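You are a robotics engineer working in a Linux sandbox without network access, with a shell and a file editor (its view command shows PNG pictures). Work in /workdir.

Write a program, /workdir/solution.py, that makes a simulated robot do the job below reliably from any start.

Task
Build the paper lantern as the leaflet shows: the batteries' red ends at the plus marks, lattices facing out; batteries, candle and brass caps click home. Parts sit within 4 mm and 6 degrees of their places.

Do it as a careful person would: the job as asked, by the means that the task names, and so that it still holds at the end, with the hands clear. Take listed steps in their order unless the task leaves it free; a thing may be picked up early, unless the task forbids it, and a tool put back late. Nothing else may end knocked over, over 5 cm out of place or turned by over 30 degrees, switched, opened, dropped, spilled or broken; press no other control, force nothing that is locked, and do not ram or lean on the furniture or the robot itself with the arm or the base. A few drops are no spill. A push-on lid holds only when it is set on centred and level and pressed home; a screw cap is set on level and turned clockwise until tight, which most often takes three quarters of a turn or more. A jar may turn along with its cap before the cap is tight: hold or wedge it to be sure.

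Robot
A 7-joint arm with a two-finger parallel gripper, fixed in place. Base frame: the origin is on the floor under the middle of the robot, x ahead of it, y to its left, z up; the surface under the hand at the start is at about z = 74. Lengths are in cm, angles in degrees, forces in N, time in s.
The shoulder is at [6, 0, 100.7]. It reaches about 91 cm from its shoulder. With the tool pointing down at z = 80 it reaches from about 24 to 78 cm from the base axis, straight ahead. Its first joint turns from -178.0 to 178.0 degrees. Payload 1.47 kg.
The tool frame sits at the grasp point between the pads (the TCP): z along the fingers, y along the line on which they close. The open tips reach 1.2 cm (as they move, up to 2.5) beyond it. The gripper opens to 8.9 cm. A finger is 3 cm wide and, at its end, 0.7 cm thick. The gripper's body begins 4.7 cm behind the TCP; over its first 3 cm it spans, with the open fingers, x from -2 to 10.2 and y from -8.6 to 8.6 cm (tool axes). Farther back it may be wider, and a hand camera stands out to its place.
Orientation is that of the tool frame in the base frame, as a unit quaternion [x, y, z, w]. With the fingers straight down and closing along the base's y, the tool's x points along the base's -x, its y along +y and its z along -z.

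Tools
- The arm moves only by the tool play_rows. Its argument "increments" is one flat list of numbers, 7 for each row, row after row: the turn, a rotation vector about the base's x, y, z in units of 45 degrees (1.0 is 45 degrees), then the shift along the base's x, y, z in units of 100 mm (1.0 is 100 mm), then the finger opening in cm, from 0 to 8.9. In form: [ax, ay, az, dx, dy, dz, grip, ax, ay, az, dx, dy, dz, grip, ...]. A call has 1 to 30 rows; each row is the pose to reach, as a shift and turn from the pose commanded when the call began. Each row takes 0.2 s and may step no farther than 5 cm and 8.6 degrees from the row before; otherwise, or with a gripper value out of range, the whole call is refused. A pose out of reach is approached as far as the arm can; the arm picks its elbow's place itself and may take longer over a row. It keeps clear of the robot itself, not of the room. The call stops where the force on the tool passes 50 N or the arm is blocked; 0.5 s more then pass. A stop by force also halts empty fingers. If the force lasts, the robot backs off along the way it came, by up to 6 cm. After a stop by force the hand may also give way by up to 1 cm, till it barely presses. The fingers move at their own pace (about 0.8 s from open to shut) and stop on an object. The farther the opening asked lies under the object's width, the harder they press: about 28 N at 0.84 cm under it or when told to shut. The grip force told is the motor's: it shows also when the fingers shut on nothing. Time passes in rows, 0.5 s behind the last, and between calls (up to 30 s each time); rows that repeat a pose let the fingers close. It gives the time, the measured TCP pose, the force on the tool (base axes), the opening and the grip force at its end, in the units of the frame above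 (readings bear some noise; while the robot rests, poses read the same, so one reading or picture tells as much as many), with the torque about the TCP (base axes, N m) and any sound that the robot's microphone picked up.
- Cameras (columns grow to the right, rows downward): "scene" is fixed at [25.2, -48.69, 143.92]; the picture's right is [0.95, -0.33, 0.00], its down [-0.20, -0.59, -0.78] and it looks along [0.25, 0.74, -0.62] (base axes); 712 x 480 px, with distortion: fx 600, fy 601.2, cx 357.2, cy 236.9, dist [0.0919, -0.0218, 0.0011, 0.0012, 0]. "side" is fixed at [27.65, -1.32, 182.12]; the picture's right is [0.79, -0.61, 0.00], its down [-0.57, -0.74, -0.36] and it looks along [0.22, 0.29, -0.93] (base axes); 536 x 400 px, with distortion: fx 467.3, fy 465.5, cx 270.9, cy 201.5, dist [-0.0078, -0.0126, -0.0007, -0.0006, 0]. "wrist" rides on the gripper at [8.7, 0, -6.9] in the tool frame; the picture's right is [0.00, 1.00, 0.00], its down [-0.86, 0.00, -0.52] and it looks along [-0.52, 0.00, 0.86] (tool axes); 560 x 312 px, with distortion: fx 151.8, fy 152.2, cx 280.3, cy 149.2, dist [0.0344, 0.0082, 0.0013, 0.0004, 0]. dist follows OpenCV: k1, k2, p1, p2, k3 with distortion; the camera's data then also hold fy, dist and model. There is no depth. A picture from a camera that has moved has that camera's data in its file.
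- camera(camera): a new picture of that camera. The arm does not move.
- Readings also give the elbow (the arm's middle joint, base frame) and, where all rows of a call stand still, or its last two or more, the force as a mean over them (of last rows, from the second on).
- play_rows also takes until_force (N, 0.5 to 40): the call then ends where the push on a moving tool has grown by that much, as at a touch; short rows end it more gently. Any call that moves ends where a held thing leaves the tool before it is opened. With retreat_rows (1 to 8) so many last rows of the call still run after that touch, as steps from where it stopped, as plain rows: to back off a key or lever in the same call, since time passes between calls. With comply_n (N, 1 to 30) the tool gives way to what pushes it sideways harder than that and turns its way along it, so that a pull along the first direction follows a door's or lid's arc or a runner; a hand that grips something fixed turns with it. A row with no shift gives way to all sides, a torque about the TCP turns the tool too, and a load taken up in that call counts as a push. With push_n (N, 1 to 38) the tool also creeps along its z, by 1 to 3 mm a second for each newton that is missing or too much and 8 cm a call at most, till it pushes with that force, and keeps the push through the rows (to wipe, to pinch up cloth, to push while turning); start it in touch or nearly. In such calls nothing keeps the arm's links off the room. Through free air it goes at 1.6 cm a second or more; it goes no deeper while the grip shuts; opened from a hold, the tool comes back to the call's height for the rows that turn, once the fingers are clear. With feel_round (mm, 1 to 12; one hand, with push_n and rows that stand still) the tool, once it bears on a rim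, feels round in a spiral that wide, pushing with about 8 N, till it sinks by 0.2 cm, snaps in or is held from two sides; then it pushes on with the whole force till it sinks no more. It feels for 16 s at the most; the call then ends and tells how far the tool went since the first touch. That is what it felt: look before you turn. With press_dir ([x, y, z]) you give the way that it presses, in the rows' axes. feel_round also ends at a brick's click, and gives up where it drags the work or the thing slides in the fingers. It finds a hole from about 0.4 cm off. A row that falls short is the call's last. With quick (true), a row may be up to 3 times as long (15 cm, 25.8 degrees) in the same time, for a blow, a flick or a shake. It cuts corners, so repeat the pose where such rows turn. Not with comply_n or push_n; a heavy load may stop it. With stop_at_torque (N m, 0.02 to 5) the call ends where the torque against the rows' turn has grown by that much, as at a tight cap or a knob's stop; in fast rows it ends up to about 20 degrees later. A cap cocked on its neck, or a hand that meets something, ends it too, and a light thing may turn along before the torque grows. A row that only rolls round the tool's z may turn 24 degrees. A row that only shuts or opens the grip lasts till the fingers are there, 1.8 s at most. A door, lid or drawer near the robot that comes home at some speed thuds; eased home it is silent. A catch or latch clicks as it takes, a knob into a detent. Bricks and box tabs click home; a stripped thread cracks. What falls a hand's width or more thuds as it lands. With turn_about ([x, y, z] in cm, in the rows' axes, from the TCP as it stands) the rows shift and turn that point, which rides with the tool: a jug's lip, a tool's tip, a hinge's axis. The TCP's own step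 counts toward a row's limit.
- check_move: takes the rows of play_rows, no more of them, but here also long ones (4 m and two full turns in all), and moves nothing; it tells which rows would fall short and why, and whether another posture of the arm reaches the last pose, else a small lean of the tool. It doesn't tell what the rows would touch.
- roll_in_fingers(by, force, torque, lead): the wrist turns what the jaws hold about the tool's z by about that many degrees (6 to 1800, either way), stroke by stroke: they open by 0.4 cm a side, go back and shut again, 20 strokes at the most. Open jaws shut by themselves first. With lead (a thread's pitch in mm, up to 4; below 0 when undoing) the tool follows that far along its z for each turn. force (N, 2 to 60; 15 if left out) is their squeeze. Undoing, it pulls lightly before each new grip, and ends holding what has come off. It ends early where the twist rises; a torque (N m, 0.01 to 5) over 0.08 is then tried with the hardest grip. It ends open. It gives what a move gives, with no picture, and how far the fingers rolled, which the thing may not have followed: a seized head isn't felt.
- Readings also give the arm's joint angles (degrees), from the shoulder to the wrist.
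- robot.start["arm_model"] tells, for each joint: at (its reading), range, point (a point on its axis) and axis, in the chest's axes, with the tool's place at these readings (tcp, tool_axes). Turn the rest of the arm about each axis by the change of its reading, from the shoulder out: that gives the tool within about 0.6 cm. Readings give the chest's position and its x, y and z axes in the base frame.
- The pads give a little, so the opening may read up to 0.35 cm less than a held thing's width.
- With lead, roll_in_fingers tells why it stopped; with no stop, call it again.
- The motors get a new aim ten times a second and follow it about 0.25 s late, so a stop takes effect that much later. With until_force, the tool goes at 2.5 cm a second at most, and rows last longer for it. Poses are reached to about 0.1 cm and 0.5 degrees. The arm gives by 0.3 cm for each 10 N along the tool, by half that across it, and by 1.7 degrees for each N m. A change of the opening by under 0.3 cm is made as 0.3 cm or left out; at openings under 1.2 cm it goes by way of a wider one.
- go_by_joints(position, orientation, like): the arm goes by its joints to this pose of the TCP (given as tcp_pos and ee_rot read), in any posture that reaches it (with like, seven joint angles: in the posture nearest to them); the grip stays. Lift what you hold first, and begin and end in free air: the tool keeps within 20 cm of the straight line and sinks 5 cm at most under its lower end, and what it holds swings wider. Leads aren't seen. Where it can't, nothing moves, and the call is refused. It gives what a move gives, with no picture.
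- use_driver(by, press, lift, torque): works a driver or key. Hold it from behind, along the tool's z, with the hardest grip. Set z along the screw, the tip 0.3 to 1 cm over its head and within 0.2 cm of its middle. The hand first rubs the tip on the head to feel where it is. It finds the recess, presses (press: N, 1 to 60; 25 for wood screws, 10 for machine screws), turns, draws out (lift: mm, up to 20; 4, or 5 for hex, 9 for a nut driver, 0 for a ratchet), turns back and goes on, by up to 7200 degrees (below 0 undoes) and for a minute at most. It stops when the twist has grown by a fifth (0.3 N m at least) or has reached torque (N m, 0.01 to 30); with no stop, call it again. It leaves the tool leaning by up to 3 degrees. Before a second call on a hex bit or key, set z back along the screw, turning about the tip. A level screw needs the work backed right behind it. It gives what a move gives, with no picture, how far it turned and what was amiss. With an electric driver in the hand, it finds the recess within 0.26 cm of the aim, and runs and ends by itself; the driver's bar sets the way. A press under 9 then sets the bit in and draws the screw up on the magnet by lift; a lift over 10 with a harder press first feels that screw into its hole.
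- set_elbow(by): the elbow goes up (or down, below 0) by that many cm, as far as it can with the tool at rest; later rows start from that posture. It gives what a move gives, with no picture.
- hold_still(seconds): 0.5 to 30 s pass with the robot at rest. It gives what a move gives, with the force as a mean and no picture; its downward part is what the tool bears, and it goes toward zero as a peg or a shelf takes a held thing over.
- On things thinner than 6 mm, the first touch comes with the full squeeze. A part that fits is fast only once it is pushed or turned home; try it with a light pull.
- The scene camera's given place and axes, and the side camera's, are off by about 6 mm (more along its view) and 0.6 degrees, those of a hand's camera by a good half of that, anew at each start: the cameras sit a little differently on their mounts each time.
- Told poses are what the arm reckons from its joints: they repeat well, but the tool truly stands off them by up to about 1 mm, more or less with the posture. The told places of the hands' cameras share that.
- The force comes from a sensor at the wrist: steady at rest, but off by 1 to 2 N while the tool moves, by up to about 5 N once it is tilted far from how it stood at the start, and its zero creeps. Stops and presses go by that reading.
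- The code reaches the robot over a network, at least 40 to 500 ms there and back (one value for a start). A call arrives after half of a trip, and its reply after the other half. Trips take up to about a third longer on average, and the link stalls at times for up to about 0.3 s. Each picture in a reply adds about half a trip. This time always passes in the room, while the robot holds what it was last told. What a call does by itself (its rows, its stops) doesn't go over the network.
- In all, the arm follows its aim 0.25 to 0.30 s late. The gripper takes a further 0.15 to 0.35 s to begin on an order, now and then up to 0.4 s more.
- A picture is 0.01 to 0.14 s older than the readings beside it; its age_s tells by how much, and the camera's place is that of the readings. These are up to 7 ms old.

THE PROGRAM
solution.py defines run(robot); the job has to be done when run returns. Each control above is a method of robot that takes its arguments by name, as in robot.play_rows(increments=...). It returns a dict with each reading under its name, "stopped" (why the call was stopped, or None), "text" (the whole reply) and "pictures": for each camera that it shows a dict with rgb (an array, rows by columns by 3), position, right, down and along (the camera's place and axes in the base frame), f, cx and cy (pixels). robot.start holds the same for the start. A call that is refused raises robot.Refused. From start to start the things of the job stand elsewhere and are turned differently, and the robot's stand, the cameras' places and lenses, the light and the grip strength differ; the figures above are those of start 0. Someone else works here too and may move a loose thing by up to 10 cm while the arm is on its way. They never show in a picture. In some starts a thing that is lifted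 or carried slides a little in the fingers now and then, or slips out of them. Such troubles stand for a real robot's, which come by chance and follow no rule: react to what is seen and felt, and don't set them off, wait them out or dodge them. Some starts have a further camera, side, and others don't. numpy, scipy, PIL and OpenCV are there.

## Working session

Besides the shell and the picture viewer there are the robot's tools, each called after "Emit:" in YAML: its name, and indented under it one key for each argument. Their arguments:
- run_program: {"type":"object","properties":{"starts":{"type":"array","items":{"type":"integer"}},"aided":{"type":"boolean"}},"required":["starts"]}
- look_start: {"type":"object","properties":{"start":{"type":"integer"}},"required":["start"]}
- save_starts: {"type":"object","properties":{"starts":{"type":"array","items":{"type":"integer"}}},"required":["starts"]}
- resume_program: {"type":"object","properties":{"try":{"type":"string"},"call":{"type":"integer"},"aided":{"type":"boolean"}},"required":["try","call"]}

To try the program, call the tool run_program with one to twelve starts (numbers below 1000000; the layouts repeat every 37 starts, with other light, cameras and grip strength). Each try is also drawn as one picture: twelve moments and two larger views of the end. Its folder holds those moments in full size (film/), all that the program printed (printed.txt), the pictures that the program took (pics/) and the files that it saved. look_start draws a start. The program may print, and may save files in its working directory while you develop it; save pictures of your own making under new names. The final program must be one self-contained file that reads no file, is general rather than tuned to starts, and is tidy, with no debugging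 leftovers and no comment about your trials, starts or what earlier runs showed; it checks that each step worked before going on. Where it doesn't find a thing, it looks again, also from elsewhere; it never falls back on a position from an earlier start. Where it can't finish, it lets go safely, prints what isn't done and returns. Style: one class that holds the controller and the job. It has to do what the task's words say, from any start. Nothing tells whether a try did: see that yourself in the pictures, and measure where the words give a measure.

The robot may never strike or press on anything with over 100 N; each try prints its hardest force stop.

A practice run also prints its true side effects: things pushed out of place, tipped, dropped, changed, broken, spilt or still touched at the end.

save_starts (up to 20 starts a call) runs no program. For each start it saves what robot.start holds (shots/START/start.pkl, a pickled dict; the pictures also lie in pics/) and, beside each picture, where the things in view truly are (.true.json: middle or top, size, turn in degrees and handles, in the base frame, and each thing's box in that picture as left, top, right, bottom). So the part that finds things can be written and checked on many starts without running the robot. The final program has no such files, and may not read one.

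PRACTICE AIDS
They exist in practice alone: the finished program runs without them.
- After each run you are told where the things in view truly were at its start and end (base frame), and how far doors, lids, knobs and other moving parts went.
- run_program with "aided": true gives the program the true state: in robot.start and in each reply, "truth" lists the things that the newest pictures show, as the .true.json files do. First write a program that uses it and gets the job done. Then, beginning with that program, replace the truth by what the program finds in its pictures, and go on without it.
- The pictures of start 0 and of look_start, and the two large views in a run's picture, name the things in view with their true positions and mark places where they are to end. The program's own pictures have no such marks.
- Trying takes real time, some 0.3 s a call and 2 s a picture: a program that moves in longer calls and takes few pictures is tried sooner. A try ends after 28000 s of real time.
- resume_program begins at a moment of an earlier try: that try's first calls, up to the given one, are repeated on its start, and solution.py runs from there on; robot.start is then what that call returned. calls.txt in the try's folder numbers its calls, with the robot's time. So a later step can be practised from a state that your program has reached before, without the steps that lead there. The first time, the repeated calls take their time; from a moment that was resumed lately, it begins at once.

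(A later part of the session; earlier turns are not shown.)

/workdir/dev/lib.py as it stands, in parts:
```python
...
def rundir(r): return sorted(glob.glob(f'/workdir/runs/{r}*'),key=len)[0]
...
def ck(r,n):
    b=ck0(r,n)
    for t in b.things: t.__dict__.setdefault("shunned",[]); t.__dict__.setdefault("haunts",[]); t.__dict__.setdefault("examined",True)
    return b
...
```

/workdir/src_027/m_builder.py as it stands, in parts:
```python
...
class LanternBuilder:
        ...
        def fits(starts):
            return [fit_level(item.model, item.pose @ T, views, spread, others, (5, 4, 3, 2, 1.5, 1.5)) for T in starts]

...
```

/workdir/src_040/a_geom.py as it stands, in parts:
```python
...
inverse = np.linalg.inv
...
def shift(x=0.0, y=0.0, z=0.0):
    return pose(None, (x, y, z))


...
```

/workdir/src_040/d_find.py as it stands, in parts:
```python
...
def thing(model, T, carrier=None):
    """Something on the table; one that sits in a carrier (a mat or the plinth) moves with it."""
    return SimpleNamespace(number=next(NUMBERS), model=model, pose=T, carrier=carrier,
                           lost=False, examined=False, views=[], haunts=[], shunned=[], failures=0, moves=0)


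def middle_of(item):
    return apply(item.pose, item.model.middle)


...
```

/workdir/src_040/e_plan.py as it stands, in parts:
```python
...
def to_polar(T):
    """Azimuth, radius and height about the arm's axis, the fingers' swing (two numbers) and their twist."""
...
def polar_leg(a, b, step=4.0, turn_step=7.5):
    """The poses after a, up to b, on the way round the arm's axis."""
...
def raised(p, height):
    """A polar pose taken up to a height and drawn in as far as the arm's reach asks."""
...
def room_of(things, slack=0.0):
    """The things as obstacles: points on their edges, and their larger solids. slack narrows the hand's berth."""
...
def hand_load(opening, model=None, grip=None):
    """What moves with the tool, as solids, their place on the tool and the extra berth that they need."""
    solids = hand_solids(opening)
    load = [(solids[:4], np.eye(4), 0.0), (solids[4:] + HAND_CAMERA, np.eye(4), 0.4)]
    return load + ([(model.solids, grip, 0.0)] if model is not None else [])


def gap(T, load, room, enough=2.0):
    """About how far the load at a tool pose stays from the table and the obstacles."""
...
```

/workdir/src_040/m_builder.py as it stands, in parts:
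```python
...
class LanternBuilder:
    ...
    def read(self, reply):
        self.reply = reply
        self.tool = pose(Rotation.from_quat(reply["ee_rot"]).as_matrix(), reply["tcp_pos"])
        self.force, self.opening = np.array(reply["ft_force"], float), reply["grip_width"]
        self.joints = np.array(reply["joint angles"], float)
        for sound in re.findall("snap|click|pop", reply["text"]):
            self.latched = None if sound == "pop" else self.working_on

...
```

```bash
cd /workdir && sed -n 420,493p src/m_builder.py | grep -v "#DEV$"; sed -n 637,810p src/m_builder.py | grep -v "#DEV$"
```

```text
        starts = [moved(pivot, -drop * Z) @ turn(Y, swing) @ turn(Z, spin)
                  for drop in np.arange(0, np.clip(depth, 0, 4) + 0.5, 0.42)
                  for swing in (-18, -8, 0, 8, 18) for spin in spins]
        spread = (0.15, 0.01, 0.3, 0.2, 4, play)
        slid = [fit(model, start @ inverse(pivot) @ T, [view], spread, (), (6, 4, 3, 2, 1.5), start)
                for start in starts]

        def merit(other):
            return other.score * min(1, 1.1 * other.seen / (result.seen + 1))

        best = max(slid, key=lambda other: merit(other) - 0.004 * apart(other.pose, T)[1])
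        if merit(best) - 0.004 * apart(best.pose, T)[1] > result.score + 0.08:
            result = best
        held.grip = straightened(inverse(view.tool) @ result.pose, held.manner)
        held.item.pose = view.tool @ held.grip
        return judged(result, [view], ())

    def has_slid(self, allowed=0.6):
        """Whether the held part lies much otherwise than when the fingers closed on it."""
        held = self.held
        distance, angle = apart(held.taken @ shift(*held.manner.anchor), held.grip @ shift(*held.manner.anchor))
        return distance > allowed or angle > 2.5 or held.shaky

    def pick(self, item, plan):
        """Takes a thing as planned and lifts it; tells whether the plan still fitted it."""
        planned = item.pose @ plan.grasp
        self.travel(standoff(item, planned), plan.opening)
        if not self.relocate(item, item.views + [self.snap()]):
            item.lost = True
            self.inspect(item)
            return False
        tool = item.pose @ plan.grasp
        distance, angle = apart(planned, tool)
        if distance > 0.6 or angle > 7:
            return False
        before, close = standoff(item, tool), tool @ shift(z=-0.6)
        self.line(before)
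        self.play(straight_leg(before, close, 0.4) + straight_leg(close, tool, 0.15), until_force=5)
        if apart(self.tool, tool)[0] > 0.25:
            self.line(before)
            raise RuntimeError(f"the fingers met something at a {item.model.name}")
        self.set_fingers(plan.manner.thinnest - 0.9)
        if not plan.manner.thinnest - 0.3 < self.opening < plan.manner.width + (0.3 if plan.manner.cost else 0.11):
            self.set_fingers(plan.opening)
            self.line(before)
            raise RuntimeError(f"the fingers did not get hold of a {item.model.name}")
        grip = straightened(inverse(self.tool) @ item.pose, plan.manner)
        self.held = SimpleNamespace(item=item, grip=grip, taken=grip, manner=plan.manner, origin=item.pose,
                                    width=min(self.opening, plan.manner.thinnest), shaky=False)
        item.haunts, item.carrier, item.views = [(item.pose, item.carrier)], None, []
        self.rise(lift_of(item) + 1.5, 0.8)
        self.check_hold()
        seen = self.measure_hold(self.snap())
        if self.held.shaky or seen.score < 0.4 and seen.colour < 0.1:
            self.held.grip = grip
            self.put_back()
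            raise RuntimeError(f"a {item.model.name} was badly held")
        return True

    def let_go(self, rise):
        """Opens the fingers a little and draws them up."""
        held, self.held = self.held, None
        held.item.pose = self.tool @ held.grip
        self.set_fingers(held.manner.width + RELEASE)
        self.rise(rise, 1.2)

    def lower(self, goal, force=4.0, step=0.1):
        """Goes slowly to a pose or to a touch before it; gives the height that is left."""
        self.line(goal, step, until_force=force)
        self.check_hold()
        return self.tool[2, 3] - goal[2, 3]

    def sits(self, item, seat, views):
        """Whether the views show a part in its seat, ready to be pressed home if it has to click."""
        self.measure_plinth(views)
        model, others = item.model, self.screens(item)
        T = moved(self.plinth.pose @ seat.pose, DETENT * (model.name in PRESSING) * Z)
        guesses = ((0, 0, 0), (0.6, 0, 0), (0.3, 0.4, 0), (0.3, -0.4, 0), (0.4, 0, 9), (0.4, 0, -9))
        guesses += ((0, 0, 180),) * (model is RAIL)
        results = [fit_level(model, moved(T, up * Z) @ turn(Y, np.degrees(slant / model.radius)) @ turn(X, roll), views,
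                             (0.2, 0.2, 0.15, 2, 2, 2), others, (4, 3, 2, 1.5, 1.5)) for up, slant, roll in guesses]
        benefit = 0.18 if model.name in PRESSING else 0.05
        result = max(results, key=lambda other: other.score + benefit * (other is results[0]))
        item.pose = result.pose
        return result.score > 0.3 and result.colour > 0.25 and misfit(model, result.pose, T) < SEATED

    def press_home(self, item, seat):
        """Presses a part down with the finger tips until it clicks."""
        top, opening = PRESSING[item.model.name]
        point, room = (self.plinth.pose @ seat.pose)[:3, 3] + top * Z, room_of(self.others(item))
        poses = [hand_pose(point + tip_reach(opening) * Z, bearing(self.plinth.pose[:3, 0]) + k * 90) for k in range(4)]
        T = min(poses, key=lambda T: strain(T) + apart(T, self.aim)[1] / 100
                + 9 * (gap(T, hand_load(opening), room) < LEAST_GAP))
        self.travel(moved(T, 3 * Z), opening)
        for _ in range(3):
            self.line(moved(T, 1.2 * Z))
            self.lower(moved(T, -0.2 * Z), 5, 0.15)
            touch = self.aim
            while item is not self.latched and self.force[2] < 39 and self.tool[2, 3] > T[2, 3] - 0.9:
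                deeper = np.clip((42 - self.force[2]) / 30, 0.12, 0.3)
                if not self.line(moved(self.aim, np.r_[GIVE * self.force[:2], -deeper]), 0.2):
                    break
            self.play(straight_leg(self.aim, touch, 0.4) + straight_leg(touch, moved(T, 3 * Z), 1.5))
            if item is self.latched:
                return
        raise RuntimeError(f"a {item.model.name} did not click home")

    def hover(self, plan):
        """Brings the held part over its seat, by what the camera shows of both; gives the fit of the part."""
        def wanted():
            return moved(self.plinth.pose @ plan.goal @ inverse(self.held.grip), plan.rise * Z)

        for _ in range(4):
            self.travel(wanted())
            view = self.snap()
            seen = self.measure_hold(view)
            if not self.measure_plinth([view]):
                self.find_plinth()
                raise RuntimeError("the plinth was not where it had been")
            distance, angle = apart(self.aim, wanted())
            if distance < 0.5 and angle < 3:
                break
        return seen

    def insert(self, goal, seat):
        """Works the held part into its seat."""
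        model = seat.model
        T = self.enter_grooves(goal) if model in PANELS else self.enter(goal @ inverse(self.held.grip), seat)
        if self.tool[2, 3] > T[2, 3] + 1.7:
            self.lower(moved(T, 0.8 * Z), 5, 0.3)
        left = self.interlock(T) if model is RAIL else self.work_in(T, seat)
        if left > 0.8:
            raise RuntimeError(f"a {model.name} stuck on its way down")

    def secure(self, item, seat):
        """Notes a part that sits in its seat as built, after pressing it home if it has to click."""
        if item.model.name in PRESSING and item is not self.latched:
            self.press_home(item, seat)
        item.pose, item.carrier, seat.part = self.plinth.pose @ seat.pose, self.plinth, item

    def mount(self, plan):
        """Carries the held part to its seat and puts it in."""
        item, seat = self.held.item, plan.seat
        item.haunts.insert(0, (self.plinth.pose @ seat.pose, None))
        well_seen = self.hover(plan).score > 0.55
        if self.held.shaky or item.model in PANELS and self.has_slid(3 if well_seen else 0.6):
            raise RuntimeError(f"a {item.model.name} has slid in the fingers")
        goal = self.plinth.pose @ plan.goal
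        try:
            self.insert(goal, seat)
        except RuntimeError:
            self.rise(max(1, goal[2, 3] + plan.rise - (self.aim @ self.held.grip)[2, 3]) if self.held else 4, 1.0)
            self.check_hold()
            raise
        finally:
            seat.tries += 1
        self.let_go(7)
        if not (self.sits(item, seat, [self.snap()])
                or self.sits(item, seat, self.look_round(middle_of(item), 18 + item.model.radius))):
            self.inspect(item)
            measured = item.pose
            if not self.sits(item, seat, item.views):
                item.pose = measured
                raise RuntimeError(f"a {item.model.name} does not sit in its place")
        self.secure(item, seat)

    # ------------------------------------------------------------ the job

    def plan_for(self, item, seats):
        plans = (best_plan(item, seats, self.plinth, self.things, self.table, self.held, slack) for slack in (0, 0.15))
        return next(filter(None, plans), None)

    def deliver(self, plan, seats):
        """Takes the held part where the plan says; after a mishap it tries anew, then sets the part down."""
        item = self.held.item
        for attempt in range(9):
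            try:
                if plan.seat:
                    self.mount(plan)
                else:
                    self.set_aside(plan)
                take_anew = False
            except RuntimeError:
                if not self.held:
                    raise
                item.shunned += [plan.place] * (not self.has_slid())
                patience = 0 if item.model in PANELS else 3 if item.model is POST else 1
                take_anew = attempt > patience or self.held.shaky or item.model in PANELS and self.has_slid()
            plan = self.held and (take_anew and self.plan_for(item, []) or self.plan_for(item, seats))
            if not plan:
                break
        self.put_back()

    def choose(self, seats):
        """The loose part to take next for some seats; one that lies on the plinth comes first."""
        model = seats[0].model

        def rank(item):
            in_the_way = np.abs(apply(inverse(self.plinth.pose), middle_of(item))[:2]).max() < 8
            distance = reach_to(middle_of(item))
            return item.failures - 3 * in_the_way, -distance if model in PANELS else distance

        for _ in range(3):
            loose = [item for item in self.things if item.model is model and item.carrier is not self.plinth]
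            if model is RAIL:
                for item in loose:
                    if not item.examined:
                        with contextlib.suppress(RuntimeError):
                            self.inspect(item)
                loose = sorted(loose, key=lambda item: -item.pose[2, 2] * seats[0].pose[2, 2])[:len(seats)]
            if loose:
                return min(loose, key=rank)
            self.search_table(model)
        raise RuntimeError(f"no {model.name} was found")

    def fetch(self, item, seats):
        """One attempt at putting a part into one of the seats, or at making it ready for that."""
        item.failures += 1
        self.working_on = item
        self.inspect(item)
        for seat in seats:
            if item.failures % 3 and misfit(item.model, item.pose, self.plinth.pose @ seat.pose) < SEATED:
                return self.secure(item, seat)
        for _ in range(3):
            plan = self.plan_for(item, seats)
            if plan is None and has_fallen(item):
                item.pose = item.pose @ UPENDED
                plan = self.plan_for(item, seats)
            if plan is None:
                return self.make_room(item, seats)
            tool = item.pose @ plan.grasp
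            try:
                taken = self.pick(item, plan)
            except RuntimeError:
                item.shunned.append(tool)
                raise
            if taken:
                item.failures = 0
                scooped = item.model in PANELS and plan.manner.cost
                return self.deliver(scooped and self.plan_for(item, []) or plan, seats)
```

```bash
cd /workdir && sed -n '/^def search(/,$p' src/d_find.py | grep -v "#DEV$"; grep -n "^def " src/d_find.py src/c_fit.py | awk -F'[ (]' '{printf "%s ", $2}'; sed -n '/^def convincing/,/^$/p' src/*.py
```

```text
def search(model, views, others, table, centre, half, wanted):
    """Up to so many things of one model that the views show and that are not among the others."""
    plans = (panel_proposals(model, views, others, centre, half, wanted + 2) if model in PANELS
             else proposals(model, views, others, table, centre, half, wanted + 3))
    for other in others if model is POST else ():
        plans += plinth_proposals(other, views, others, 3) if other.model is PLINTH else []
    found = [identify(model, plan, nearest_views(model, plan @ model.lies[0], views, others), others) for plan in plans]
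    chosen = []
    for result in sorted(filter(convincing, found), key=lambda r: -r.worth):
        if not any(overlap(result, other) for other in chosen + list(others) if other.model is model):
            chosen.append(result)
    return chosen[:wanted]


def plan_under(item, others):
    """The pose of the plan that belongs to a resting thing."""
    middle = middle_of(item)
    lengthwise = item.pose[:3, 2 if item.model.twins == ROUND or item.model is POST else 0]
    return flat(*middle[:2], ground_height(middle, others)[0], bearing(lengthwise))
thing middle_of is_mat twin_near misfit is_large on_table overlap ground_height uncovered map_points overhead table_outline proposals top_up window_poses panel_proposals plinth_proposals nearest_views judged heights_above settled agreement fit_level best_of fits_round locate rolled_right faced_right identify reconsidered convincing search plan_under ramp tones colour_cast materials make_view camera_of to_pixels project in_frame sample hidden_from screens_for visible_edges edge_search edge_terms fit colour_match def convincing(result):
    """Whether a fit shows enough of the model, and that well enough, to be the thing itself."""
    large = is_large(result.model)
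    least = 0.2 if large else 0.3 if result.model in (CAP, CANDLE) else 0.44
    like = result.worth > least and result.colour > (0.25 if large else 0.35)
    pale_rail = result.model is RAIL and result.score > 0.62 and result.colour > 0.2
    return (like or pale_rail) and result.seen > 18 * min(result.model.radius, 6)
```

```bash
cd /workdir && sed -n '/^def misfit/,/^def ground_height/p' src/d_find.py; sed -n '/^def settled/,/^def agreement/p' src/d_find.py; grep -h "^52[6-9] " runs/041_start95/calls.log | cut -c1-150;  grep -h "^58[6-9] " runs/041_start97/calls.log | cut -c1-150; sed -n 44,144p src/m_builder.py | grep -v "#DEV$"; sed -n 549,556p src/m_builder.py
```

```text
def misfit(model, A, B):
    """How far any corner of a model is from one pose to the other."""
    return np.linalg.norm(apply(twin_near(model, A, B), model.corners) - apply(B, model.corners), axis=1).max()


def is_large(model):
    return model.radius > 11


def on_table(model, T):
    """A large thing's pose, made level and put down on the table."""
    return flat(*T[:2, 3], TABLE - model.corners[:, 2].min(), bearing(T[:3, 0]))


def overlap(a, b):
    """Whether two things take up the same room."""
    cores = [(apply(inverse(q.pose) @ p.pose, np.vstack([group for _, group in p.model.colours])), q)
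             for p, q in ((a, b), (b, a))]
    return any(depth_in(body, points).max() > -0.1 for points, q in cores for body in q.model.solids)


def ground_height(points, things):
def settled(model, T, others):
    """The pose to which a thing sinks and tips if it is let go just there."""
    middle = apply(T, model.middle)
    points = apply(T, np.vstack([model.points, model.corners]))
    tips = spots(np.arange(-8, 8.1, 0.5), np.arange(-8, 8.1, 0.5), [0])
    drops = (heights_above(points, others) + np.radians(tips) @ np.cross(points - middle, Z).T).min(1)
    k = np.argmax(drops - 1e-3 * np.abs(tips).sum(1))
    return shift(*(middle - drops[k] * Z)) @ nudge(np.r_[0, 0, 0, tips[k]]) @ shift(*-middle) @ T


def agreement(model, T, view, others):
526 1018.3 play_rows 11r g3.4 {'until_force': 5} [40.77, 45.62, 92.94] F [0.0, 0.5, 0.3] T [-0.06, 0.0, 0.05] w 3.4 0.1 [44, 25, 13, 90, -10, 69, -40]
527 1020.2 play_rows 2r g0.7  [40.77, 45.63, 92.96] F [-0.1, 0.4, 0.3] T [-0.06, -0.01, 0.05] w 1.68 22.1 [44, 25, 13, 90, -10, 69, -40] mean force: [
528 1021.9 play_rows 5r g0.7  [40.77, 45.51, 96.65] F [0.0, -1.0, -3.2] T [-0.09, 0.01, 0.02] w 1.68 22.1 [44, 23, 13, 86, -9, 74, -40] 
529 None camera  {'camera': 'wrist'} None F None T None w None None [] 
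586 1216.2 play_rows 11r g3.4 {'until_force': 5} [54.95, 28.43, 93.14] F [-0.5, 0.7, -1.1] T [-0.1, -0.1, -0.01] w 3.4 0.0 [35, 20, -6, 97, 3, 63, -65
587 1218.0 play_rows 2r g0.7  [54.94, 28.44, 93.13] F [-0.4, 0.7, -1.2] T [-0.1, -0.09, -0.01] w 1.67 22.6 [35, 20, -6, 97, 3, 63, -65] mean force: [-
588 1219.9 play_rows 5r g0.7  [54.98, 28.46, 96.79] F [-0.2, 1.2, -3.0] T [-0.07, -0.24, -0.01] w 1.67 22.7 [34, 19, -5, 92, 2, 69, -64] 
589 None camera  {'camera': 'wrist'} None F None T None w None None [] 
    def play(self, rows, opening=None, **options):
        """Runs through tool poses and tells whether the arm got to the last of them."""
        self.asked = self.asked if opening is None else float(np.clip(opening, 0, WIDEST))
        while rows:
            count = 1
            while count < min(len(rows), 30) and apart(self.aim, rows[count])[1] < 120:
                count += 1
            sent, rows = rows[:count], rows[count:]
            increments = [np.r_[rotation_between(self.aim, T) / 45, (T - self.aim)[:3, 3] / 10, self.asked]
                          for T in sent]
            self.read(self.robot.play_rows(increments=np.ravel(increments).tolist(), **options))
            halted = bool(self.reply["stopped"]) or "out of reach" in self.reply["text"]
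            if "on the row's line" in self.reply["text"]:
                way = [blend(A, B, share) for A, B in zip([self.aim] + sent, sent) for share in np.linspace(0, 1, 11)]
                self.aim = min(way, key=lambda T: np.linalg.norm((T - self.tool)[:3, 3]))
            else:
                self.aim = self.tool if halted else sent[-1]
            if apart(self.aim, self.tool)[0] > 0.3 + MOST_GIVE * np.linalg.norm(self.force):
                self.aim, halted = self.tool, True
            if halted:
                return False
        return True

    def line(self, goal, step=2.0, opening=None, **options):
        return self.play(straight_leg(self.aim, goal, step), opening, **options)

    def rise(self, height, step=2.0):
        return self.line(moved(self.aim, height * Z), step)

    def set_fingers(self, opening):
        self.play([self.aim] * 2, opening)

    def others(self, *items):
        """All things but these and the one in the hand."""
        left_out = [item.number for item in items] + ([self.held.item.number] if self.held else [])
        return [other for other in self.things if other.number not in left_out]

    def load(self, opening=None):
        if self.held:
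            return hand_load(self.opening, self.held.item.model, self.held.grip)
        return hand_load(max(self.opening, opening or 0))

    def place_about_axis(self):
        """The aim in polar terms, its twist counted the way the wrist is wound."""
        place = to_polar(self.aim)
        if abs(place[5]) > 120 and place[5] * self.joints[6] > 0:
            place[5] -= 360 * np.sign(place[5])
        return place

    def follow_route(self, goal, opening=None):
        rows = route(self.place_about_axis(), goal, self.load(opening), room_of(self.others()))
        if rows is None:
            raise RuntimeError("there is no way for the hand")
        arrived = self.play(rows, opening)
        self.check_hold()
        return arrived

    def swing_to(self, goal, like):
        """Goes to a pose by the joints, in a posture like the given one; tells whether that could be done."""
        try:
            self.read(self.robot.go_by_joints(position=goal[:3, 3].tolist(), like=np.array(like, float).tolist(),
                                              orientation=Rotation.from_matrix(goal[:3, :3]).as_quat().tolist()))
        except self.robot.Refused:
            return False
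        self.aim = goal if apart(goal, self.tool)[0] < 0.25 else self.tool
        self.check_hold()
        return True

    def straighten_arm(self):
        """Brings the elbow, which wanders as the arm moves, back over the middle of the arm."""
        start, room = self.place_about_axis(), room_of(self.others())
        free = [p for p in (raised(start, start[2] + up) for up in range(0, 40, 4))
                if gap(from_polar(p), self.load(), room, 6) > 5]
        if free and free[0][2] > start[2]:
            self.follow_route(free[0])
        place = self.place_about_axis()
        posture = [place[0], self.joints[1], 0, self.joints[3], 0, self.joints[5], -place[5]]
        if self.joints[5] < 0 or not self.swing_to(self.aim, posture):
            self.rise(max(0, 108 - self.aim[2, 3]))
            self.swing_to(from_polar((place[0], 42, 112, 0, 0, 0)), [place[0], 0, 0, 100, 0, 80, 0])

    def travel(self, goal, opening=None):
        """Goes to a pose, over whatever stands in the way."""
        if goal is None:
            raise RuntimeError("there is no place for the hand")
        for again in (False, True):
            if again or abs(self.joints[2]) > 50 or self.joints[5] < 0:
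                self.straighten_arm()
            arrived = self.follow_route(to_polar(goal), opening)
            distance, angle = apart(self.tool, goal)
            if 0.13 < distance < 0.6 and angle < 3 and not self.reply["stopped"]:
                self.aim = self.tool
                arrived = self.line(goal)
            if arrived:
                return
        raise RuntimeError("the arm did not get where it was sent")

    # ------------------------------------------------------------ looking

    def put_back(self):
        """Lets the held thing go where it was taken."""
        if self.held:
            self.touch_down(self.held.origin @ inverse(self.held.grip))
            self.let_go(HOVER + 2)

    # ------------------------------------------------------------ mounting
```

```bash
cd /workdir && for s in 93 98 99 100 101 108; do echo == $s; n=$(grep -m1 -- "--- brass caps" runs/041_start$s/log.txt | cut -d' ' -f1); awk -v n=$n '$1>=n' runs/041_start$s/log.txt | grep "dropping\|PUSHING\|MAKING\|TROUBLE\|plan cap" | grep -v "slipped" | awk '{k=$3" "$4" "$5" "$6" "$7" "$8; if(k!=p)print; p=k}' | cut -c1-95 | head -22; done
```

```text
== 93
496 954s plan cap ('brass caps', 1) cost 1.5 open 3.4 gap 0.20 tilt 0/0 [ -0.6   0.    2.7 180.
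505 970s dropping cap [-9.08  3.5   0.  ] [45.71 39.25 96.8 ]
517 987s plan cap None cost 1.0 open 3.4 gap 0.32 tilt 0/0 [-2.    0.    0.1   0.03 90.   -0.03
535 1031s plan cap None cost 7.5 open 3.4 gap 0.45 tilt 8/58 [ -1.99   0.     2.07 135.31  -0.0
554 1064s plan cap ('brass caps', 1) cost 1.1 open 3.4 gap 0.20 tilt 0/0 [   0.      0.      2.
581 1106s plan cap ('brass caps', 0) cost 1.5 open 3.4 gap 0.20 tilt 0/0 [  0.     0.     2.7  
590 1124s dropping cap [0.35 9.22 0.  ] [42.92 29.05 96.86]
602 1141s PUSHING cap [43.11 29.03 74.9 ] [7.54 6.57 0.  ] 24
611 1199s plan cap ('brass caps', 0) cost 1.9 open 3.4 gap 0.20 tilt 0/0 [  0.    0.    2.7 180
631 1225s plan cap None cost 0.9 open 2.3 gap 0.32 tilt 0/0 [  -2.     -0.04    0.7  -126.68   
649 1259s plan cap None cost 7.4 open 3.4 gap 0.45 tilt 8/58 [  -1.99   -0.04    2.07 -134.74  
668 1290s plan cap ('brass caps', 0) cost 1.1 open 3.4 gap 0.20 tilt 0/0 [  0.     0.     2.7  
697 1334s plan cap ('brass caps', 3) cost 3.2 open 3.4 gap 0.22 tilt 7/8 [  0.22  -0.22   2.91 
706 1350s dropping cap [ 2.31 -9.5   0.  ] [29.08 41.94 97.1 ]
719 1371s PUSHING cap [28.99 41.66 74.9 ] [4.11 5.67 0.  ] 36
728 1425s plan cap ('brass caps', 3) cost 4.9 open 2.8 gap 0.22 tilt 23/22 [ -0.17  -0.1    3.1
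757 1478s plan cap None cost 4.8 open 3.4 gap 0.58 tilt 30/6 [  -0.     -0.12    3.11 -110.4   
776 1511s plan cap ('brass caps', 2) cost 1.1 open 3.4 gap 0.20 tilt 0/0 [   0.      0.      2.
== 98
433 979s plan cap ('brass caps', 0) cost 1.2 open 3.4 gap 0.20 tilt 0/0 [  0.     0.     2.7  1
462 1034s plan cap ('brass caps', 3) cost 1.1 open 3.4 gap 0.20 tilt 0/0 [  0.     0.     2.7  
490 1085s plan cap ('brass caps', 1) cost 1.1 open 3.4 gap 0.20 tilt 0/0 [  0.     0.     2.7  
506 1113s plan cap None cost 1.5 open 3.4 gap 0.32 tilt 0/0 [ -2.     0.02  -0.4  127.    -0.62
524 1153s plan cap None cost 7.4 open 3.4 gap 0.45 tilt 8/58 [ -1.99   0.02   2.07 135.05  -0.6
542 1189s plan cap ('brass caps', 1) cost 1.1 open 3.4 gap 0.20 tilt 0/0 [  0.     0.     2.7  
551 1208s dropping cap [-9.66  3.64  0.  ] [44.76 44.49 96.89]
564 1235s PUSHING cap [44.85 44.35 74.9 ] [ 5.48 -4.35  0.  ] 24
564 1235s TROUBLE there is no way for the hand
568 1270s plan cap ('brass caps', 1) cost 1.1 open 3.4 gap 0.20 tilt 0/0 [  0.     0.     2.7  
577 1289s dropping cap [-9.42  0.9   0.  ] [42.86 46.49 96.94]
590 1316s TROUBLE there is no way to take a cap
== 99
419 816s plan cap ('brass caps', 1) cost 2.5 open 3.4 gap 0.24 tilt 7/7 [  -0.16    0.27    2.9
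428 836s dropping cap [-3.34  9.03  0.  ] [46.   21.23 96.98]
440 854s plan cap None cost 4.4 open 2.5 gap 0.27 tilt 30/0 [-2.24  0.03  0.9  80.95 46.67 46.6
447 876s TROUBLE there is no way for the hand
== 100
476 1040s plan cap ('brass caps', 3) cost 1.6 open 3.4 gap 0.20 tilt 6/0 [  0.     0.     2.7  
508 1101s plan cap ('brass caps', 2) cost 1.1 open 3.4 gap 0.20 tilt 0/0 [  0.    0.    2.7 180
517 1120s dropping cap [-1.74 -9.35  0.  ] [ 56.49 -17.65  96.86]
530 1144s PUSHING cap [ 56.5 -17.6  74.9] [ 9.2  -3.92  0.  ] 36
539 1208s plan cap ('brass caps', 2) cost 1.2 open 3.4 gap 0.20 tilt 0/0 [  0.     0.     2.7  
566 1263s plan cap ('brass caps', 1) cost 1.1 open 3.4 gap 0.20 tilt 0/0 [   0.      0.      2.
576 1282s dropping cap [-2.09  9.07  0.  ] [60.39  0.47 96.86]
590 1307s plan cap None cost 9.2 open 3.8 gap 0.60 tilt 53/0 [ -2.17  -0.87   1.14  28.53 121.4
610 1358s plan cap None cost 7.4 open 3.4 gap 0.45 tilt 8/58 [  -1.3    -1.5     2.07 -105.41  
629 1397s plan cap ('brass caps', 1) cost 1.1 open 3.4 gap 0.20 tilt 0/0 [  0.     0.     2.7  
661 1456s plan cap ('brass caps', 0) cost 4.9 open 3.4 gap 0.22 tilt 22/23 [  0.14  -0.14   3.1
== 101
458 850s plan cap ('brass caps', 3) cost 1.2 open 3.4 gap 0.20 tilt 0/0 [  0.     0.     2.7  1
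488 893s plan cap ('brass caps', 0) cost 1.2 open 3.4 gap 0.20 tilt 0/0 [   0.      0.      2.7
498 910s dropping cap [4.63 9.8  0.  ] [55.28 -3.55 96.92]
502 917s plan cap ('brass caps', 0) cost 1.1 open 3.4 gap 0.20 tilt 0/0 [   0.      0.      2.7
513 935s dropping cap [2.24 9.37 0.  ] [54.66 -1.34 96.8 ]
526 956s TROUBLE there is no way to take a cap
539 1029s plan cap ('brass caps', 0) cost 1.1 open 3.4 gap 0.20 tilt 0/0 [  0.     0.     2.7  
566 1078s TROUBLE there is no way to take a cap
== 108
405 882s plan cap ('brass caps', 1) cost 1.4 open 3.4 gap 0.20 tilt 0/0 [  0.     0.     2.7  1
433 937s plan cap ('brass caps', 2) cost 1.1 open 3.4 gap 0.20 tilt 0/0 [  0.     0.     2.7  1
460 987s plan cap ('brass caps', 3) cost 1.1 open 3.4 gap 0.20 tilt 0/0 [  0.     0.     2.7  1
469 1005s dropping cap [ 9.64 -2.86  0.  ] [34.87 31.05 96.98]
482 1026s PUSHING cap [34.89 31.08 74.9 ] [-0.46  6.98  0.  ] 41
494 1086s plan cap ('brass caps', 3) cost 1.1 open 3.4 gap 0.20 tilt 0/0 [  0.     0.     2.7  
503 1105s dropping cap [ 2.59 -9.51  0.  ] [42.36 37.29 96.97]
516 1129s PUSHING cap [42.35 37.19 74.9 ] [-9.49  3.15  0.  ] 41
537 1212s PUSHING cap [36.13 36.03 74.9 ] [1.14 3.31 0.  ] 41
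554 1264s TROUBLE there is no way to take a cap
577 1357s PUSHING cap [37.05 38.7  74.9 ] [3.2  1.43 0.  ] 24
585 1393s TROUBLE there is no way to take a cap
589 1422s plan cap ('brass caps', 3) cost 5.5 open 3.4 gap 0.22 tilt 23/23 [   0.      0.19    
620 1481s TROUBLE there is no way to take a cap
624 1520s PUSHING cap [38.96 36.93 74.9 ] [-7.    0.18  0.  ] 36
633 1578s plan cap ('brass caps', 0) cost 3.5 open 3.4 gap 0.26 tilt 15/15 [ -0.36  -0.36   3.0
```

```bash
cd /workdir; awk '$1>=318 && $1<=372' runs/041_start96/log.txt | cut -c1-165; grep -h "^3\(2[6-9]\|3[0-2]\|5[0-6]\) " runs/041_start96/calls.log | cut -c1-210; echo; awk '$1>=436 && $1<=449' runs/041_start99/log.txt | cut -c1-150 | uniq | head -12;  grep -h "^44[4-9] " runs/041_start99/calls.log | cut -c1-190; awk '$1>=98 && $1<=112' runs/041_start94/log.txt | cut -c1-130 | uniq | head -14
```

```text
319 592s lowered 0.03 [-0.9  0.1 -0.2]
322 595s plinth #106 plinth s0.61 c0.71 n3074 at[55.27  9.19 75.96] err[ 0.07  0.09 -0.04] yaw1 t0 1 [-0.02 -0.03 -0.01] -0.1
322 595s check #107 red panel s0.86 c0.97 n184 at[49.41 10.45 82.66] err[ 0.11 -0.05 -0.04] yaw0 t0 0.07 [ 0.01  0.02 -0.04] [0.86 0.82 0.81 0.84 0.23 0.11]
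322 595s --- red panels cpu 48
324 598s refit #108 red panel s0.64 c0.98 n311 at[56.43 29.38 80.7 ] err[ 0.13  0.08 -0.  ] yaw0 t0 0.64 [-0.05 -0.18 -0.  ] [ 0.37 -0.26 -0.12]
324 598s plan red panel ('red panels', 1) cost 1.3 open 2.4 gap 0.60 tilt 0/0 [  0.     0.     9.77   0.   180.     0.  ]
326 600s refit #109 red panel s0.69 c0.99 n565 at[56.43 29.34 80.7 ] err[ 0.13  0.04 -0.  ] yaw1 t0 0.75 [-0.   -0.04 -0.  ] [-0.23  0.01  0.05]
331 608s hold #110 red panel s0.76 c0.84 n270 at[56.51 29.23 84.42] err[ 0.11 -0.07  0.02] yaw-0 t0 [-0.07 -0.   -0.02] | alt 0.77 n271 [-0.1   0.06  0.18] 0.59
332 612s MISHAP a red panel slipped out of the fingers
332 612s TROUBLE a red panel slipped out of the fingers
332 612s --- red panels cpu 49
336 615s haunt #111 red panel s0.25 c0.74 n720 at[57.25 27.06 80.24] err[-6.95  3.16  3.34] yaw-4 t106 4.02
340 626s found #112 red panel s0.55 c1.00 n1552 at[64.32 23.87 76.82] err[ 0.12 -0.03 -0.08] yaw1 t106
347 637s locate #113 red panel s0.56 c1.00 n2405 at[64.28 23.89 76.9 ] err[ 0.08 -0.01 -0.  ] yaw1 t106 [np.float64(0.078), np.float64(0.085), np.float64(0.061)] new
347 637s plan red panel None cost 6.7 open 4.1 gap 0.60 tilt 34/0 [   4.     -0.88   11.06 -140.     -0.     -0.  ]
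350 647s locate #114 red panel s0.55 c1.00 n3017 at[64.28 23.88 76.93] err[ 0.08 -0.02  0.03] yaw1 t106  new 0.57 alone 0.73 0.8 up 0.29 [-0.   -0.01  0.03]
355 656s hold #115 red panel s0.72 c0.50 n143 at[62.96 23.74 82.79] err[ 0.16 -0.16 -0.11] yaw-0 t146 [-0.05 -0.   -0.31] | alt 0.72 n143 [-0.04 -0.01 -0.35] 0.59
356 662s MISHAP a red panel slipped out of the fingers
356 662s TROUBLE a red panel slipped out of the fingers
356 662s --- red panels cpu 61
360 667s found #116 red panel s0.76 c1.00 n1448 at[ 61.13 -49.16  74.  ] err[ 0.33 -0.16 -0.3 ] yaw0 t90
367 677s locate #117 red panel s0.55 c0.95 n2554 at[ 60.92 -48.99  74.34] err[0.12 0.01 0.04] yaw0 t90 [np.float64(0.003), np.float64(0.006), np.float64(0.002)] new 
367 677s TROUBLE there is no way to take a red panel
367 677s --- red panels cpu 69
326 None camera  {'camera': 'wrist'} None F None T None w None None [] 
327 601.0 play_rows 1r g2.4  [56.41, 29.27, 90.3] F [0.4, 0.0, -0.4] T [0.0, 0.05, 0.01] w 2.4 0.0 [17, 25, 15, 96, -8, 60, -56] 
328 605.0 play_rows 17r g2.4 {'until_force': 5} [56.46, 29.32, 84.57] F [0.4, 0.5, -0.2] T [-0.07, 0.05, 0.01] w 2.4 0.1 [18, 29, 14, 99, -9, 52, -54] 
329 606.6 play_rows 2r g0.0  [56.43, 29.32, 84.56] F [-0.4, 0.0, -0.3] T [-0.01, 0.18, -0.03] w 0.59 27.0 [18, 30, 15, 98, -9, 53, -55] mean force: [0.06, 0.15, -0.25]
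330 608.2 play_rows 5r g0.0  [56.46, 29.28, 88.28] F [0.4, -0.3, -1.2] T [0.05, 0.06, 0.0] w 0.59 27.2 [17, 27, 15, 96, -8, 58, -55] 
331 None camera  {'camera': 'wrist'} None F None T None w None None [] 
332 611.5 play_rows 21r g0.0  [58.26, 24.45, 103.24] F [0.8, 0.5, -0.5] T [-0.06, 0.11, -0.01] w 0.0 22.4 [18, 20, 10, 81, -3, 79, -19] heard: thud | stopped in row 12: the held thing left the tool; the command
350 None camera  {'camera': 'wrist'} None F None T None w None None [] 
351 648.6 play_rows 1r g4.1  [58.38, 29.32, 82.21] F [0.3, 0.4, -0.4] T [-0.05, -0.01, -0.03] w 4.11 0.0 [34, 26, 0, 113, -58, 29, 2] 
352 651.8 play_rows 13r g4.1 {'until_force': 5} [60.39, 28.79, 79.03] F [0.2, 0.8, -0.3] T [-0.1, -0.01, -0.07] w 4.11 0.0 [34, 33, -2, 110, -60, 26, 4] 
353 653.4 play_rows 2r g0.0  [60.55, 28.94, 79.71] F [-2.5, -0.3, 7.3] T [-0.12, -0.7, -0.11] w 2.09 27.8 [35, 32, -3, 110, -62, 26, 6] mean force: [-1.55, -0.12, 3.96]
354 656.2 play_rows 11r g0.0  [60.42, 28.8, 87.56] F [0.4, 0.5, -0.4] T [-0.04, 0.03, -0.04] w 0.59 27.1 [30, 23, 3, 110, -50, 33, -8] 
355 None camera  {'camera': 'wrist'} None F None T None w None None [] 
356 662.1 play_rows 23r g0.0  [56.84, -37.97, 99.57] F [0.3, 0.2, -0.5] T [-0.03, 0.04, 0.0] w 0.0 14.8 [-22, 30, -20, 74, 6, 72, -5] heard: thud, thud, thud | stopped in row 23: the held thing left the tool; t

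436 845s found #143 cap s0.60 c0.99 n53 at[30.76 24.31 74.82]
440 854s locate #144 cap s0.76 c1.00 n162 at[30.71 24.35 74.82]  new 0.77 alone 0.74 0.3 up -0.00 [-0.05  0.04  0.  ]
440 854s plan cap None cost 4.4 open 2.5 gap 0.27 tilt 30/0 [-2.24  0.03  0.9  80.95 46.67 46.67]
442 869s locate #145 cap s0.72 c1.00 n230 at[30.71 24.35 74.82]  new 0.64 alone 0.78 0.5 up -0.00 [-0. -0.  0.]
447 876s hold #146 cap s0.83 c1.00 n69 at[30.59 24.39 78.52] [ 0.04 -0.    0.02] | alt 0.85 n68 [ 0.05 -0.02  0.06] 1.8
447 876s MISHAP there is no way for the hand
447 876s replan None cost 0.0 tilt 0 [17.11 50.   77.55]
447 876s MISHAP there is no way for the hand
447 876s replan None cost 0.0 tilt 0 [16.96 49.44 77.55]
447 876s MISHAP there is no way for the hand
447 876s replan None cost 0.0 tilt 0 [16.56 49.04 77.55]
447 876s MISHAP there is no way for the hand
444 872.9 play_rows 10r g2.5 {'until_force': 5} [30.65, 24.35, 77.03] F [0.1, -0.6, 0.8] T [0.12, 0.04, 0.0] w 2.48 0.2 [47, 13, 10, 138, -32, 53, -27] 
445 874.4 play_rows 2r g0.9  [30.64, 24.36, 77.04] F [0.1, -0.6, 1.0] T [0.12, 0.07, -0.01] w 1.8 20.3 [47, 13, 10, 138, -32, 53, -27] mean force: [0.11, -0.51, 0.87]
446 876.0 play_rows 5r g0.9  [30.65, 24.41, 80.75] F [0.1, -0.4, 0.4] T [0.08, 0.04, -0.01] w 1.8 20.8 [47, 7, 11, 138, -29, 58, -31] 
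447 None camera  {'camera': 'wrist'} None F None T None w None None [] 
448 883.1 play_rows 2r g2.5  [30.64, 24.43, 80.72] F [0.1, -0.5, 0.6] T [0.1, 0.03, -0.01] w 2.52 0.0 [47, 7, 11, 138, -29, 58, -31] mean force: [0.05, -0.43, 0.65] | heard: thud
449 884.1 play_rows 2r g2.5  [30.61, 24.41, 82.75] F [0.1, -0.5, 0.4] T [0.09, 0.03, 0.0] w 2.52 0.1 [47, 4, 11, 138, -27, 61, -33] 
98 190s locate #39 candle s0.55 c0.89 n412 at[ 48.75 -42.13  76.29]  new 0.48 alone 0.62 0.2 up -0.00 [-0.09 -0.   -0.01]
98 190s plan candle None cost 7.2 open 4.2 gap 0.60 tilt 22/6 [-1.49 -0.05 -1.01 -1.06 67.49  1.59]
101 209s locate #40 candle s0.52 c0.64 n559 at[ 48.76 -42.16  76.3 ]  new 0.46 alone 0.54 1.0 up 0.00 [ 0.01 -0.02  0.01]
106 217s hold #41 candle s0.68 c0.02 n143 at[ 48.78 -42.09  80.05] [-0.08 -0.01  0.68] | alt 0.72 n143 [ 0.   -0.13  1.65] 2.95
106 217s MISHAP there is no way for the hand
106 217s replan None cost 0.8 tilt 7 [62.66  0.32 78.3 ]
106 217s MISHAP there is no way for the hand
106 217s replan None cost 0.8 tilt 7 [ 62.66 -10.32  78.3 ]
106 217s MISHAP there is no way for the hand
106 217s replan None cost 0.8 tilt 7 [62.66 -4.32 78.3 ]
106 217s MISHAP there is no way for the hand
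106 217s replan None cost 0.8 tilt 7 [61.68 -9.34 78.3 ]
106 217s MISHAP there is no way for the hand
106 217s replan None cost 0.8 tilt 7 [64.   -5.32 78.3 ]
```

```bash
cd /workdir && sed -n 494,500p src/m_builder.py; cat dev/t16.py | head -20; cat > dev/t72.py <<'EOF'
"why no route"
exec(open('/workdir/dev/t16.py').read())
import pickle
for run,n,name,at in (('041_start99',428,'cap',442),('041_start94',None,'candle',101)):
    cks=sorted(int(f.split('_')[-1][:-4]) for f in glob.glob(rundir(run)+'/ck_*.pkl')); n=max(c for c in cks if c<=at); b=ck(run,n)
    f=open(rundir(run)+'/fits.pkl','rb')
    while True:
        r=pickle.load(f)
        if r['n']>at and r['tag']=='hold': break
    tool=r['views'][0]['tool']; model=_NAMED[name]
    things=[thing(_NAMED[m],T) for m,T,l in r['things'] if not(m==name and np.linalg.norm((T-r['pose'])[:3,3])<6)]
    load=hand_load(r['views'][0]['opening'],model,inverse(tool)@r['pose']); room=room_of(things); p=to_polar(tool)
    print(run,p.round(1),'gap',gap(tool,load,room))
    for h in np.arange(p[2]+3,112,3):
        q=raised(p,h); print('  ',round(h),q[1].round(1),[round(gap(T,load,room),2) for T in polar_leg(p,q,2.0)])
    print('  back',[round(gap(tool@shift(z=-k),load,room),2) for k in range(0,14,2)])
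    for t in things:
        g=min(gap(T,load,room_of([t])) for T in polar_leg(p,raised(p,100),2.))
        if g<1.2: print('  near',t.model.name,middle_of(t).round(1),round(g,2))
EOF
python dev/t72.py 2>&1 | cut -c1-170
```

```text
    def touch_down(self, place):
        """Lowers the held thing until it bears on something, with the tool at about this pose."""
        self.travel(moved(place, HOVER * Z))
        if self.lower(moved(place, 0.7 * Z), 4, 0.5) > 0.3:
            self.rise(0.5)
        self.lower(moved(place, -1.0 * Z), 3, 0.08)

exec(open('/workdir/dev/lib.py').read())
import time
def chain(t,seats,pl,things,table,n=5):
    txt=f'{t.model.name[:4]} r{np.linalg.norm(middle_of(t)[:2]-SHOULDER[:2]):.0f}'
    for k in range(n):
        t0=time.time(); p=best_plan(t,seats,pl,things,table) or best_plan(t,seats,pl,things,table,None,.15)
        if p is None: return txt+f' NONE({time.time()-t0:.0f}s) at{t.pose[:3,3]} z{t.pose[:3,2]}',None
        txt+=f' {"seat" if p.seat else "stage"}{p.cost:.1f}'+(f'({tilt_of(t.pose@p.grasp):.0f}/{tilt_of(p.place):.0f})' if p.cost>3 else '')+(f'[{time.time()-t0:.0f}s]' if time.time()-t0>6 else '')
        if p.seat: return txt,p
        t.pose=p.goal; t.moves+=1
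    return txt+' LOOP',None
def scene(s):
    things,table,out=_U(open(f'/workdir/runs/016_start{s}/collect.pkl','rb')).load()
    for t in things: t.moves=0; t.shunned=[]
    for t,vs in out:
        if t.model in (BATTERY,CANDLE,CAP) and len(vs)>1:
            oth=[o for o in things if o is not t]; t.pose=identify(t.model,plan_under(t,oth),vs[:2],oth).pose
    return things,table,next(t for t in things if t.model is PLINTH)
if sys.argv[0].endswith('t16.py'):
  for s in map(int,sys.argv[1:]):
041_start99 [ 44.8  34.6  80.8 -26.7  13.   64.6] gap 0.019153424570589217
   84 34.6 [np.float64(-0.16), np.float64(-0.56)]
   87 34.6 [np.float64(-0.16), np.float64(-0.56), np.float64(-0.56), np.float64(0.18)]
   90 34.6 [np.float64(-0.26), np.float64(-0.66), np.float64(-0.24), np.float64(0.92), np.float64(1.83)]
   93 34.6 [np.float64(-0.2), np.float64(-0.59), np.float64(-0.42), np.float64(0.77), np.float64(1.65), 2.0, 2.0]
   96 34.6 [np.float64(-0.26), np.float64(-0.69), np.float64(-0.09), np.float64(1.08), np.float64(1.94), 2.0, 2.0, 2.0]
   99 34.6 [np.float64(-0.26), np.float64(-0.66), np.float64(-0.24), np.float64(0.92), np.float64(1.83), 2.0, 2.0, 2.0, 2.0, 2.0]
   102 34.6 [np.float64(-0.26), np.float64(-0.65), np.float64(-0.01), np.float64(1.16), 2.0, 2.0, 2.0, 2.0, 2.0, 2.0, 2.0]
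   105 34.6 [np.float64(-0.26), np.float64(-0.63), np.float64(-0.15), np.float64(1.0), np.float64(1.92), 2.0, 2.0, 2.0, 2.0, 2.0, 2.0, 2.0, 2.0]
   108 34.6 [np.float64(-0.26), np.float64(-0.67), np.float64(0.03), np.float64(1.16), 2.0, 2.0, 2.0, 2.0, 2.0, 2.0, 2.0, 2.0, 2.0, 2.0]
   111 34.6 [np.float64(-0.26), np.float64(-0.69), np.float64(-0.09), np.float64(1.08), np.float64(1.94), 2.0, 2.0, 2.0, 2.0, 2.0, 2.0, 2.0, 2.0, 2.0, 2.0, 2.0]
  back [np.float64(0.02), np.float64(0.18), np.float64(0.38), np.float64(1.01), np.float64(1.86), 2.0, 2.0]
  near red panel [39.2 32.2 82.7] 1.08
  near post [37.8 26.4 81.9] 0.47
  near rail [43.6 24.9 89.4] -0.66
  near rail [39.2 32.2 89.4] 0.38
041_start94 [-46.9  62.   81.5  17.5  14.2 -51.1] gap 0.179517086112844
   85 62.0 [np.float64(0.18), np.float64(0.18)]
   88 62.0 [np.float64(0.18), np.float64(0.18), np.float64(0.18), np.float64(0.88)]
   91 62.0 [np.float64(0.18), np.float64(0.18), np.float64(0.53), np.float64(1.15), np.float64(1.57)]
   94 62.0 [np.float64(0.18), np.float64(0.18), np.float64(0.44), np.float64(1.04), np.float64(1.48), np.float64(1.94), 2.0]
   97 60.5 [np.float64(0.18), np.float64(0.07), np.float64(0.79), np.float64(1.59), 2.0, 2.0, 2.0, 2.0]
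   100 60.5 [np.float64(0.23), np.float64(0.12), np.float64(0.69), np.float64(1.32), 2.0, 2.0, 2.0, 2.0, 2.0, 2.0]
   103 59.0 [np.float64(0.11), np.float64(0.06), np.float64(0.69), np.float64(1.78), 2.0, 2.0, 2.0, 2.0, 2.0, 2.0, 2.0]
   106 57.5 [np.float64(0.09), np.float64(0.0), np.float64(0.64), np.float64(1.68), 2.0, 2.0, 2.0, 2.0, 2.0, 2.0, 2.0, 2.0, 2.0]
   109 56.0 [np.float64(0.11), np.float64(-0.0), np.float64(0.64), np.float64(1.84), 2.0, 2.0, 2.0, 2.0, 2.0, 2.0, 2.0, 2.0, 2.0, 2.0]
   112 53.0 [np.float64(0.1), np.float64(-0.15), np.float64(0.56), np.float64(1.84), 2.0, 2.0, 2.0, 2.0, 2.0, 2.0, 2.0, 2.0, 2.0, 2.0, 2.0, 2.0]
  back [np.float64(0.18), np.float64(0.74), np.float64(1.32), np.float64(1.87), 2.0, 2.0, 2.0]
  near post [ 53.9 -43.7  81.9] 0.01
```

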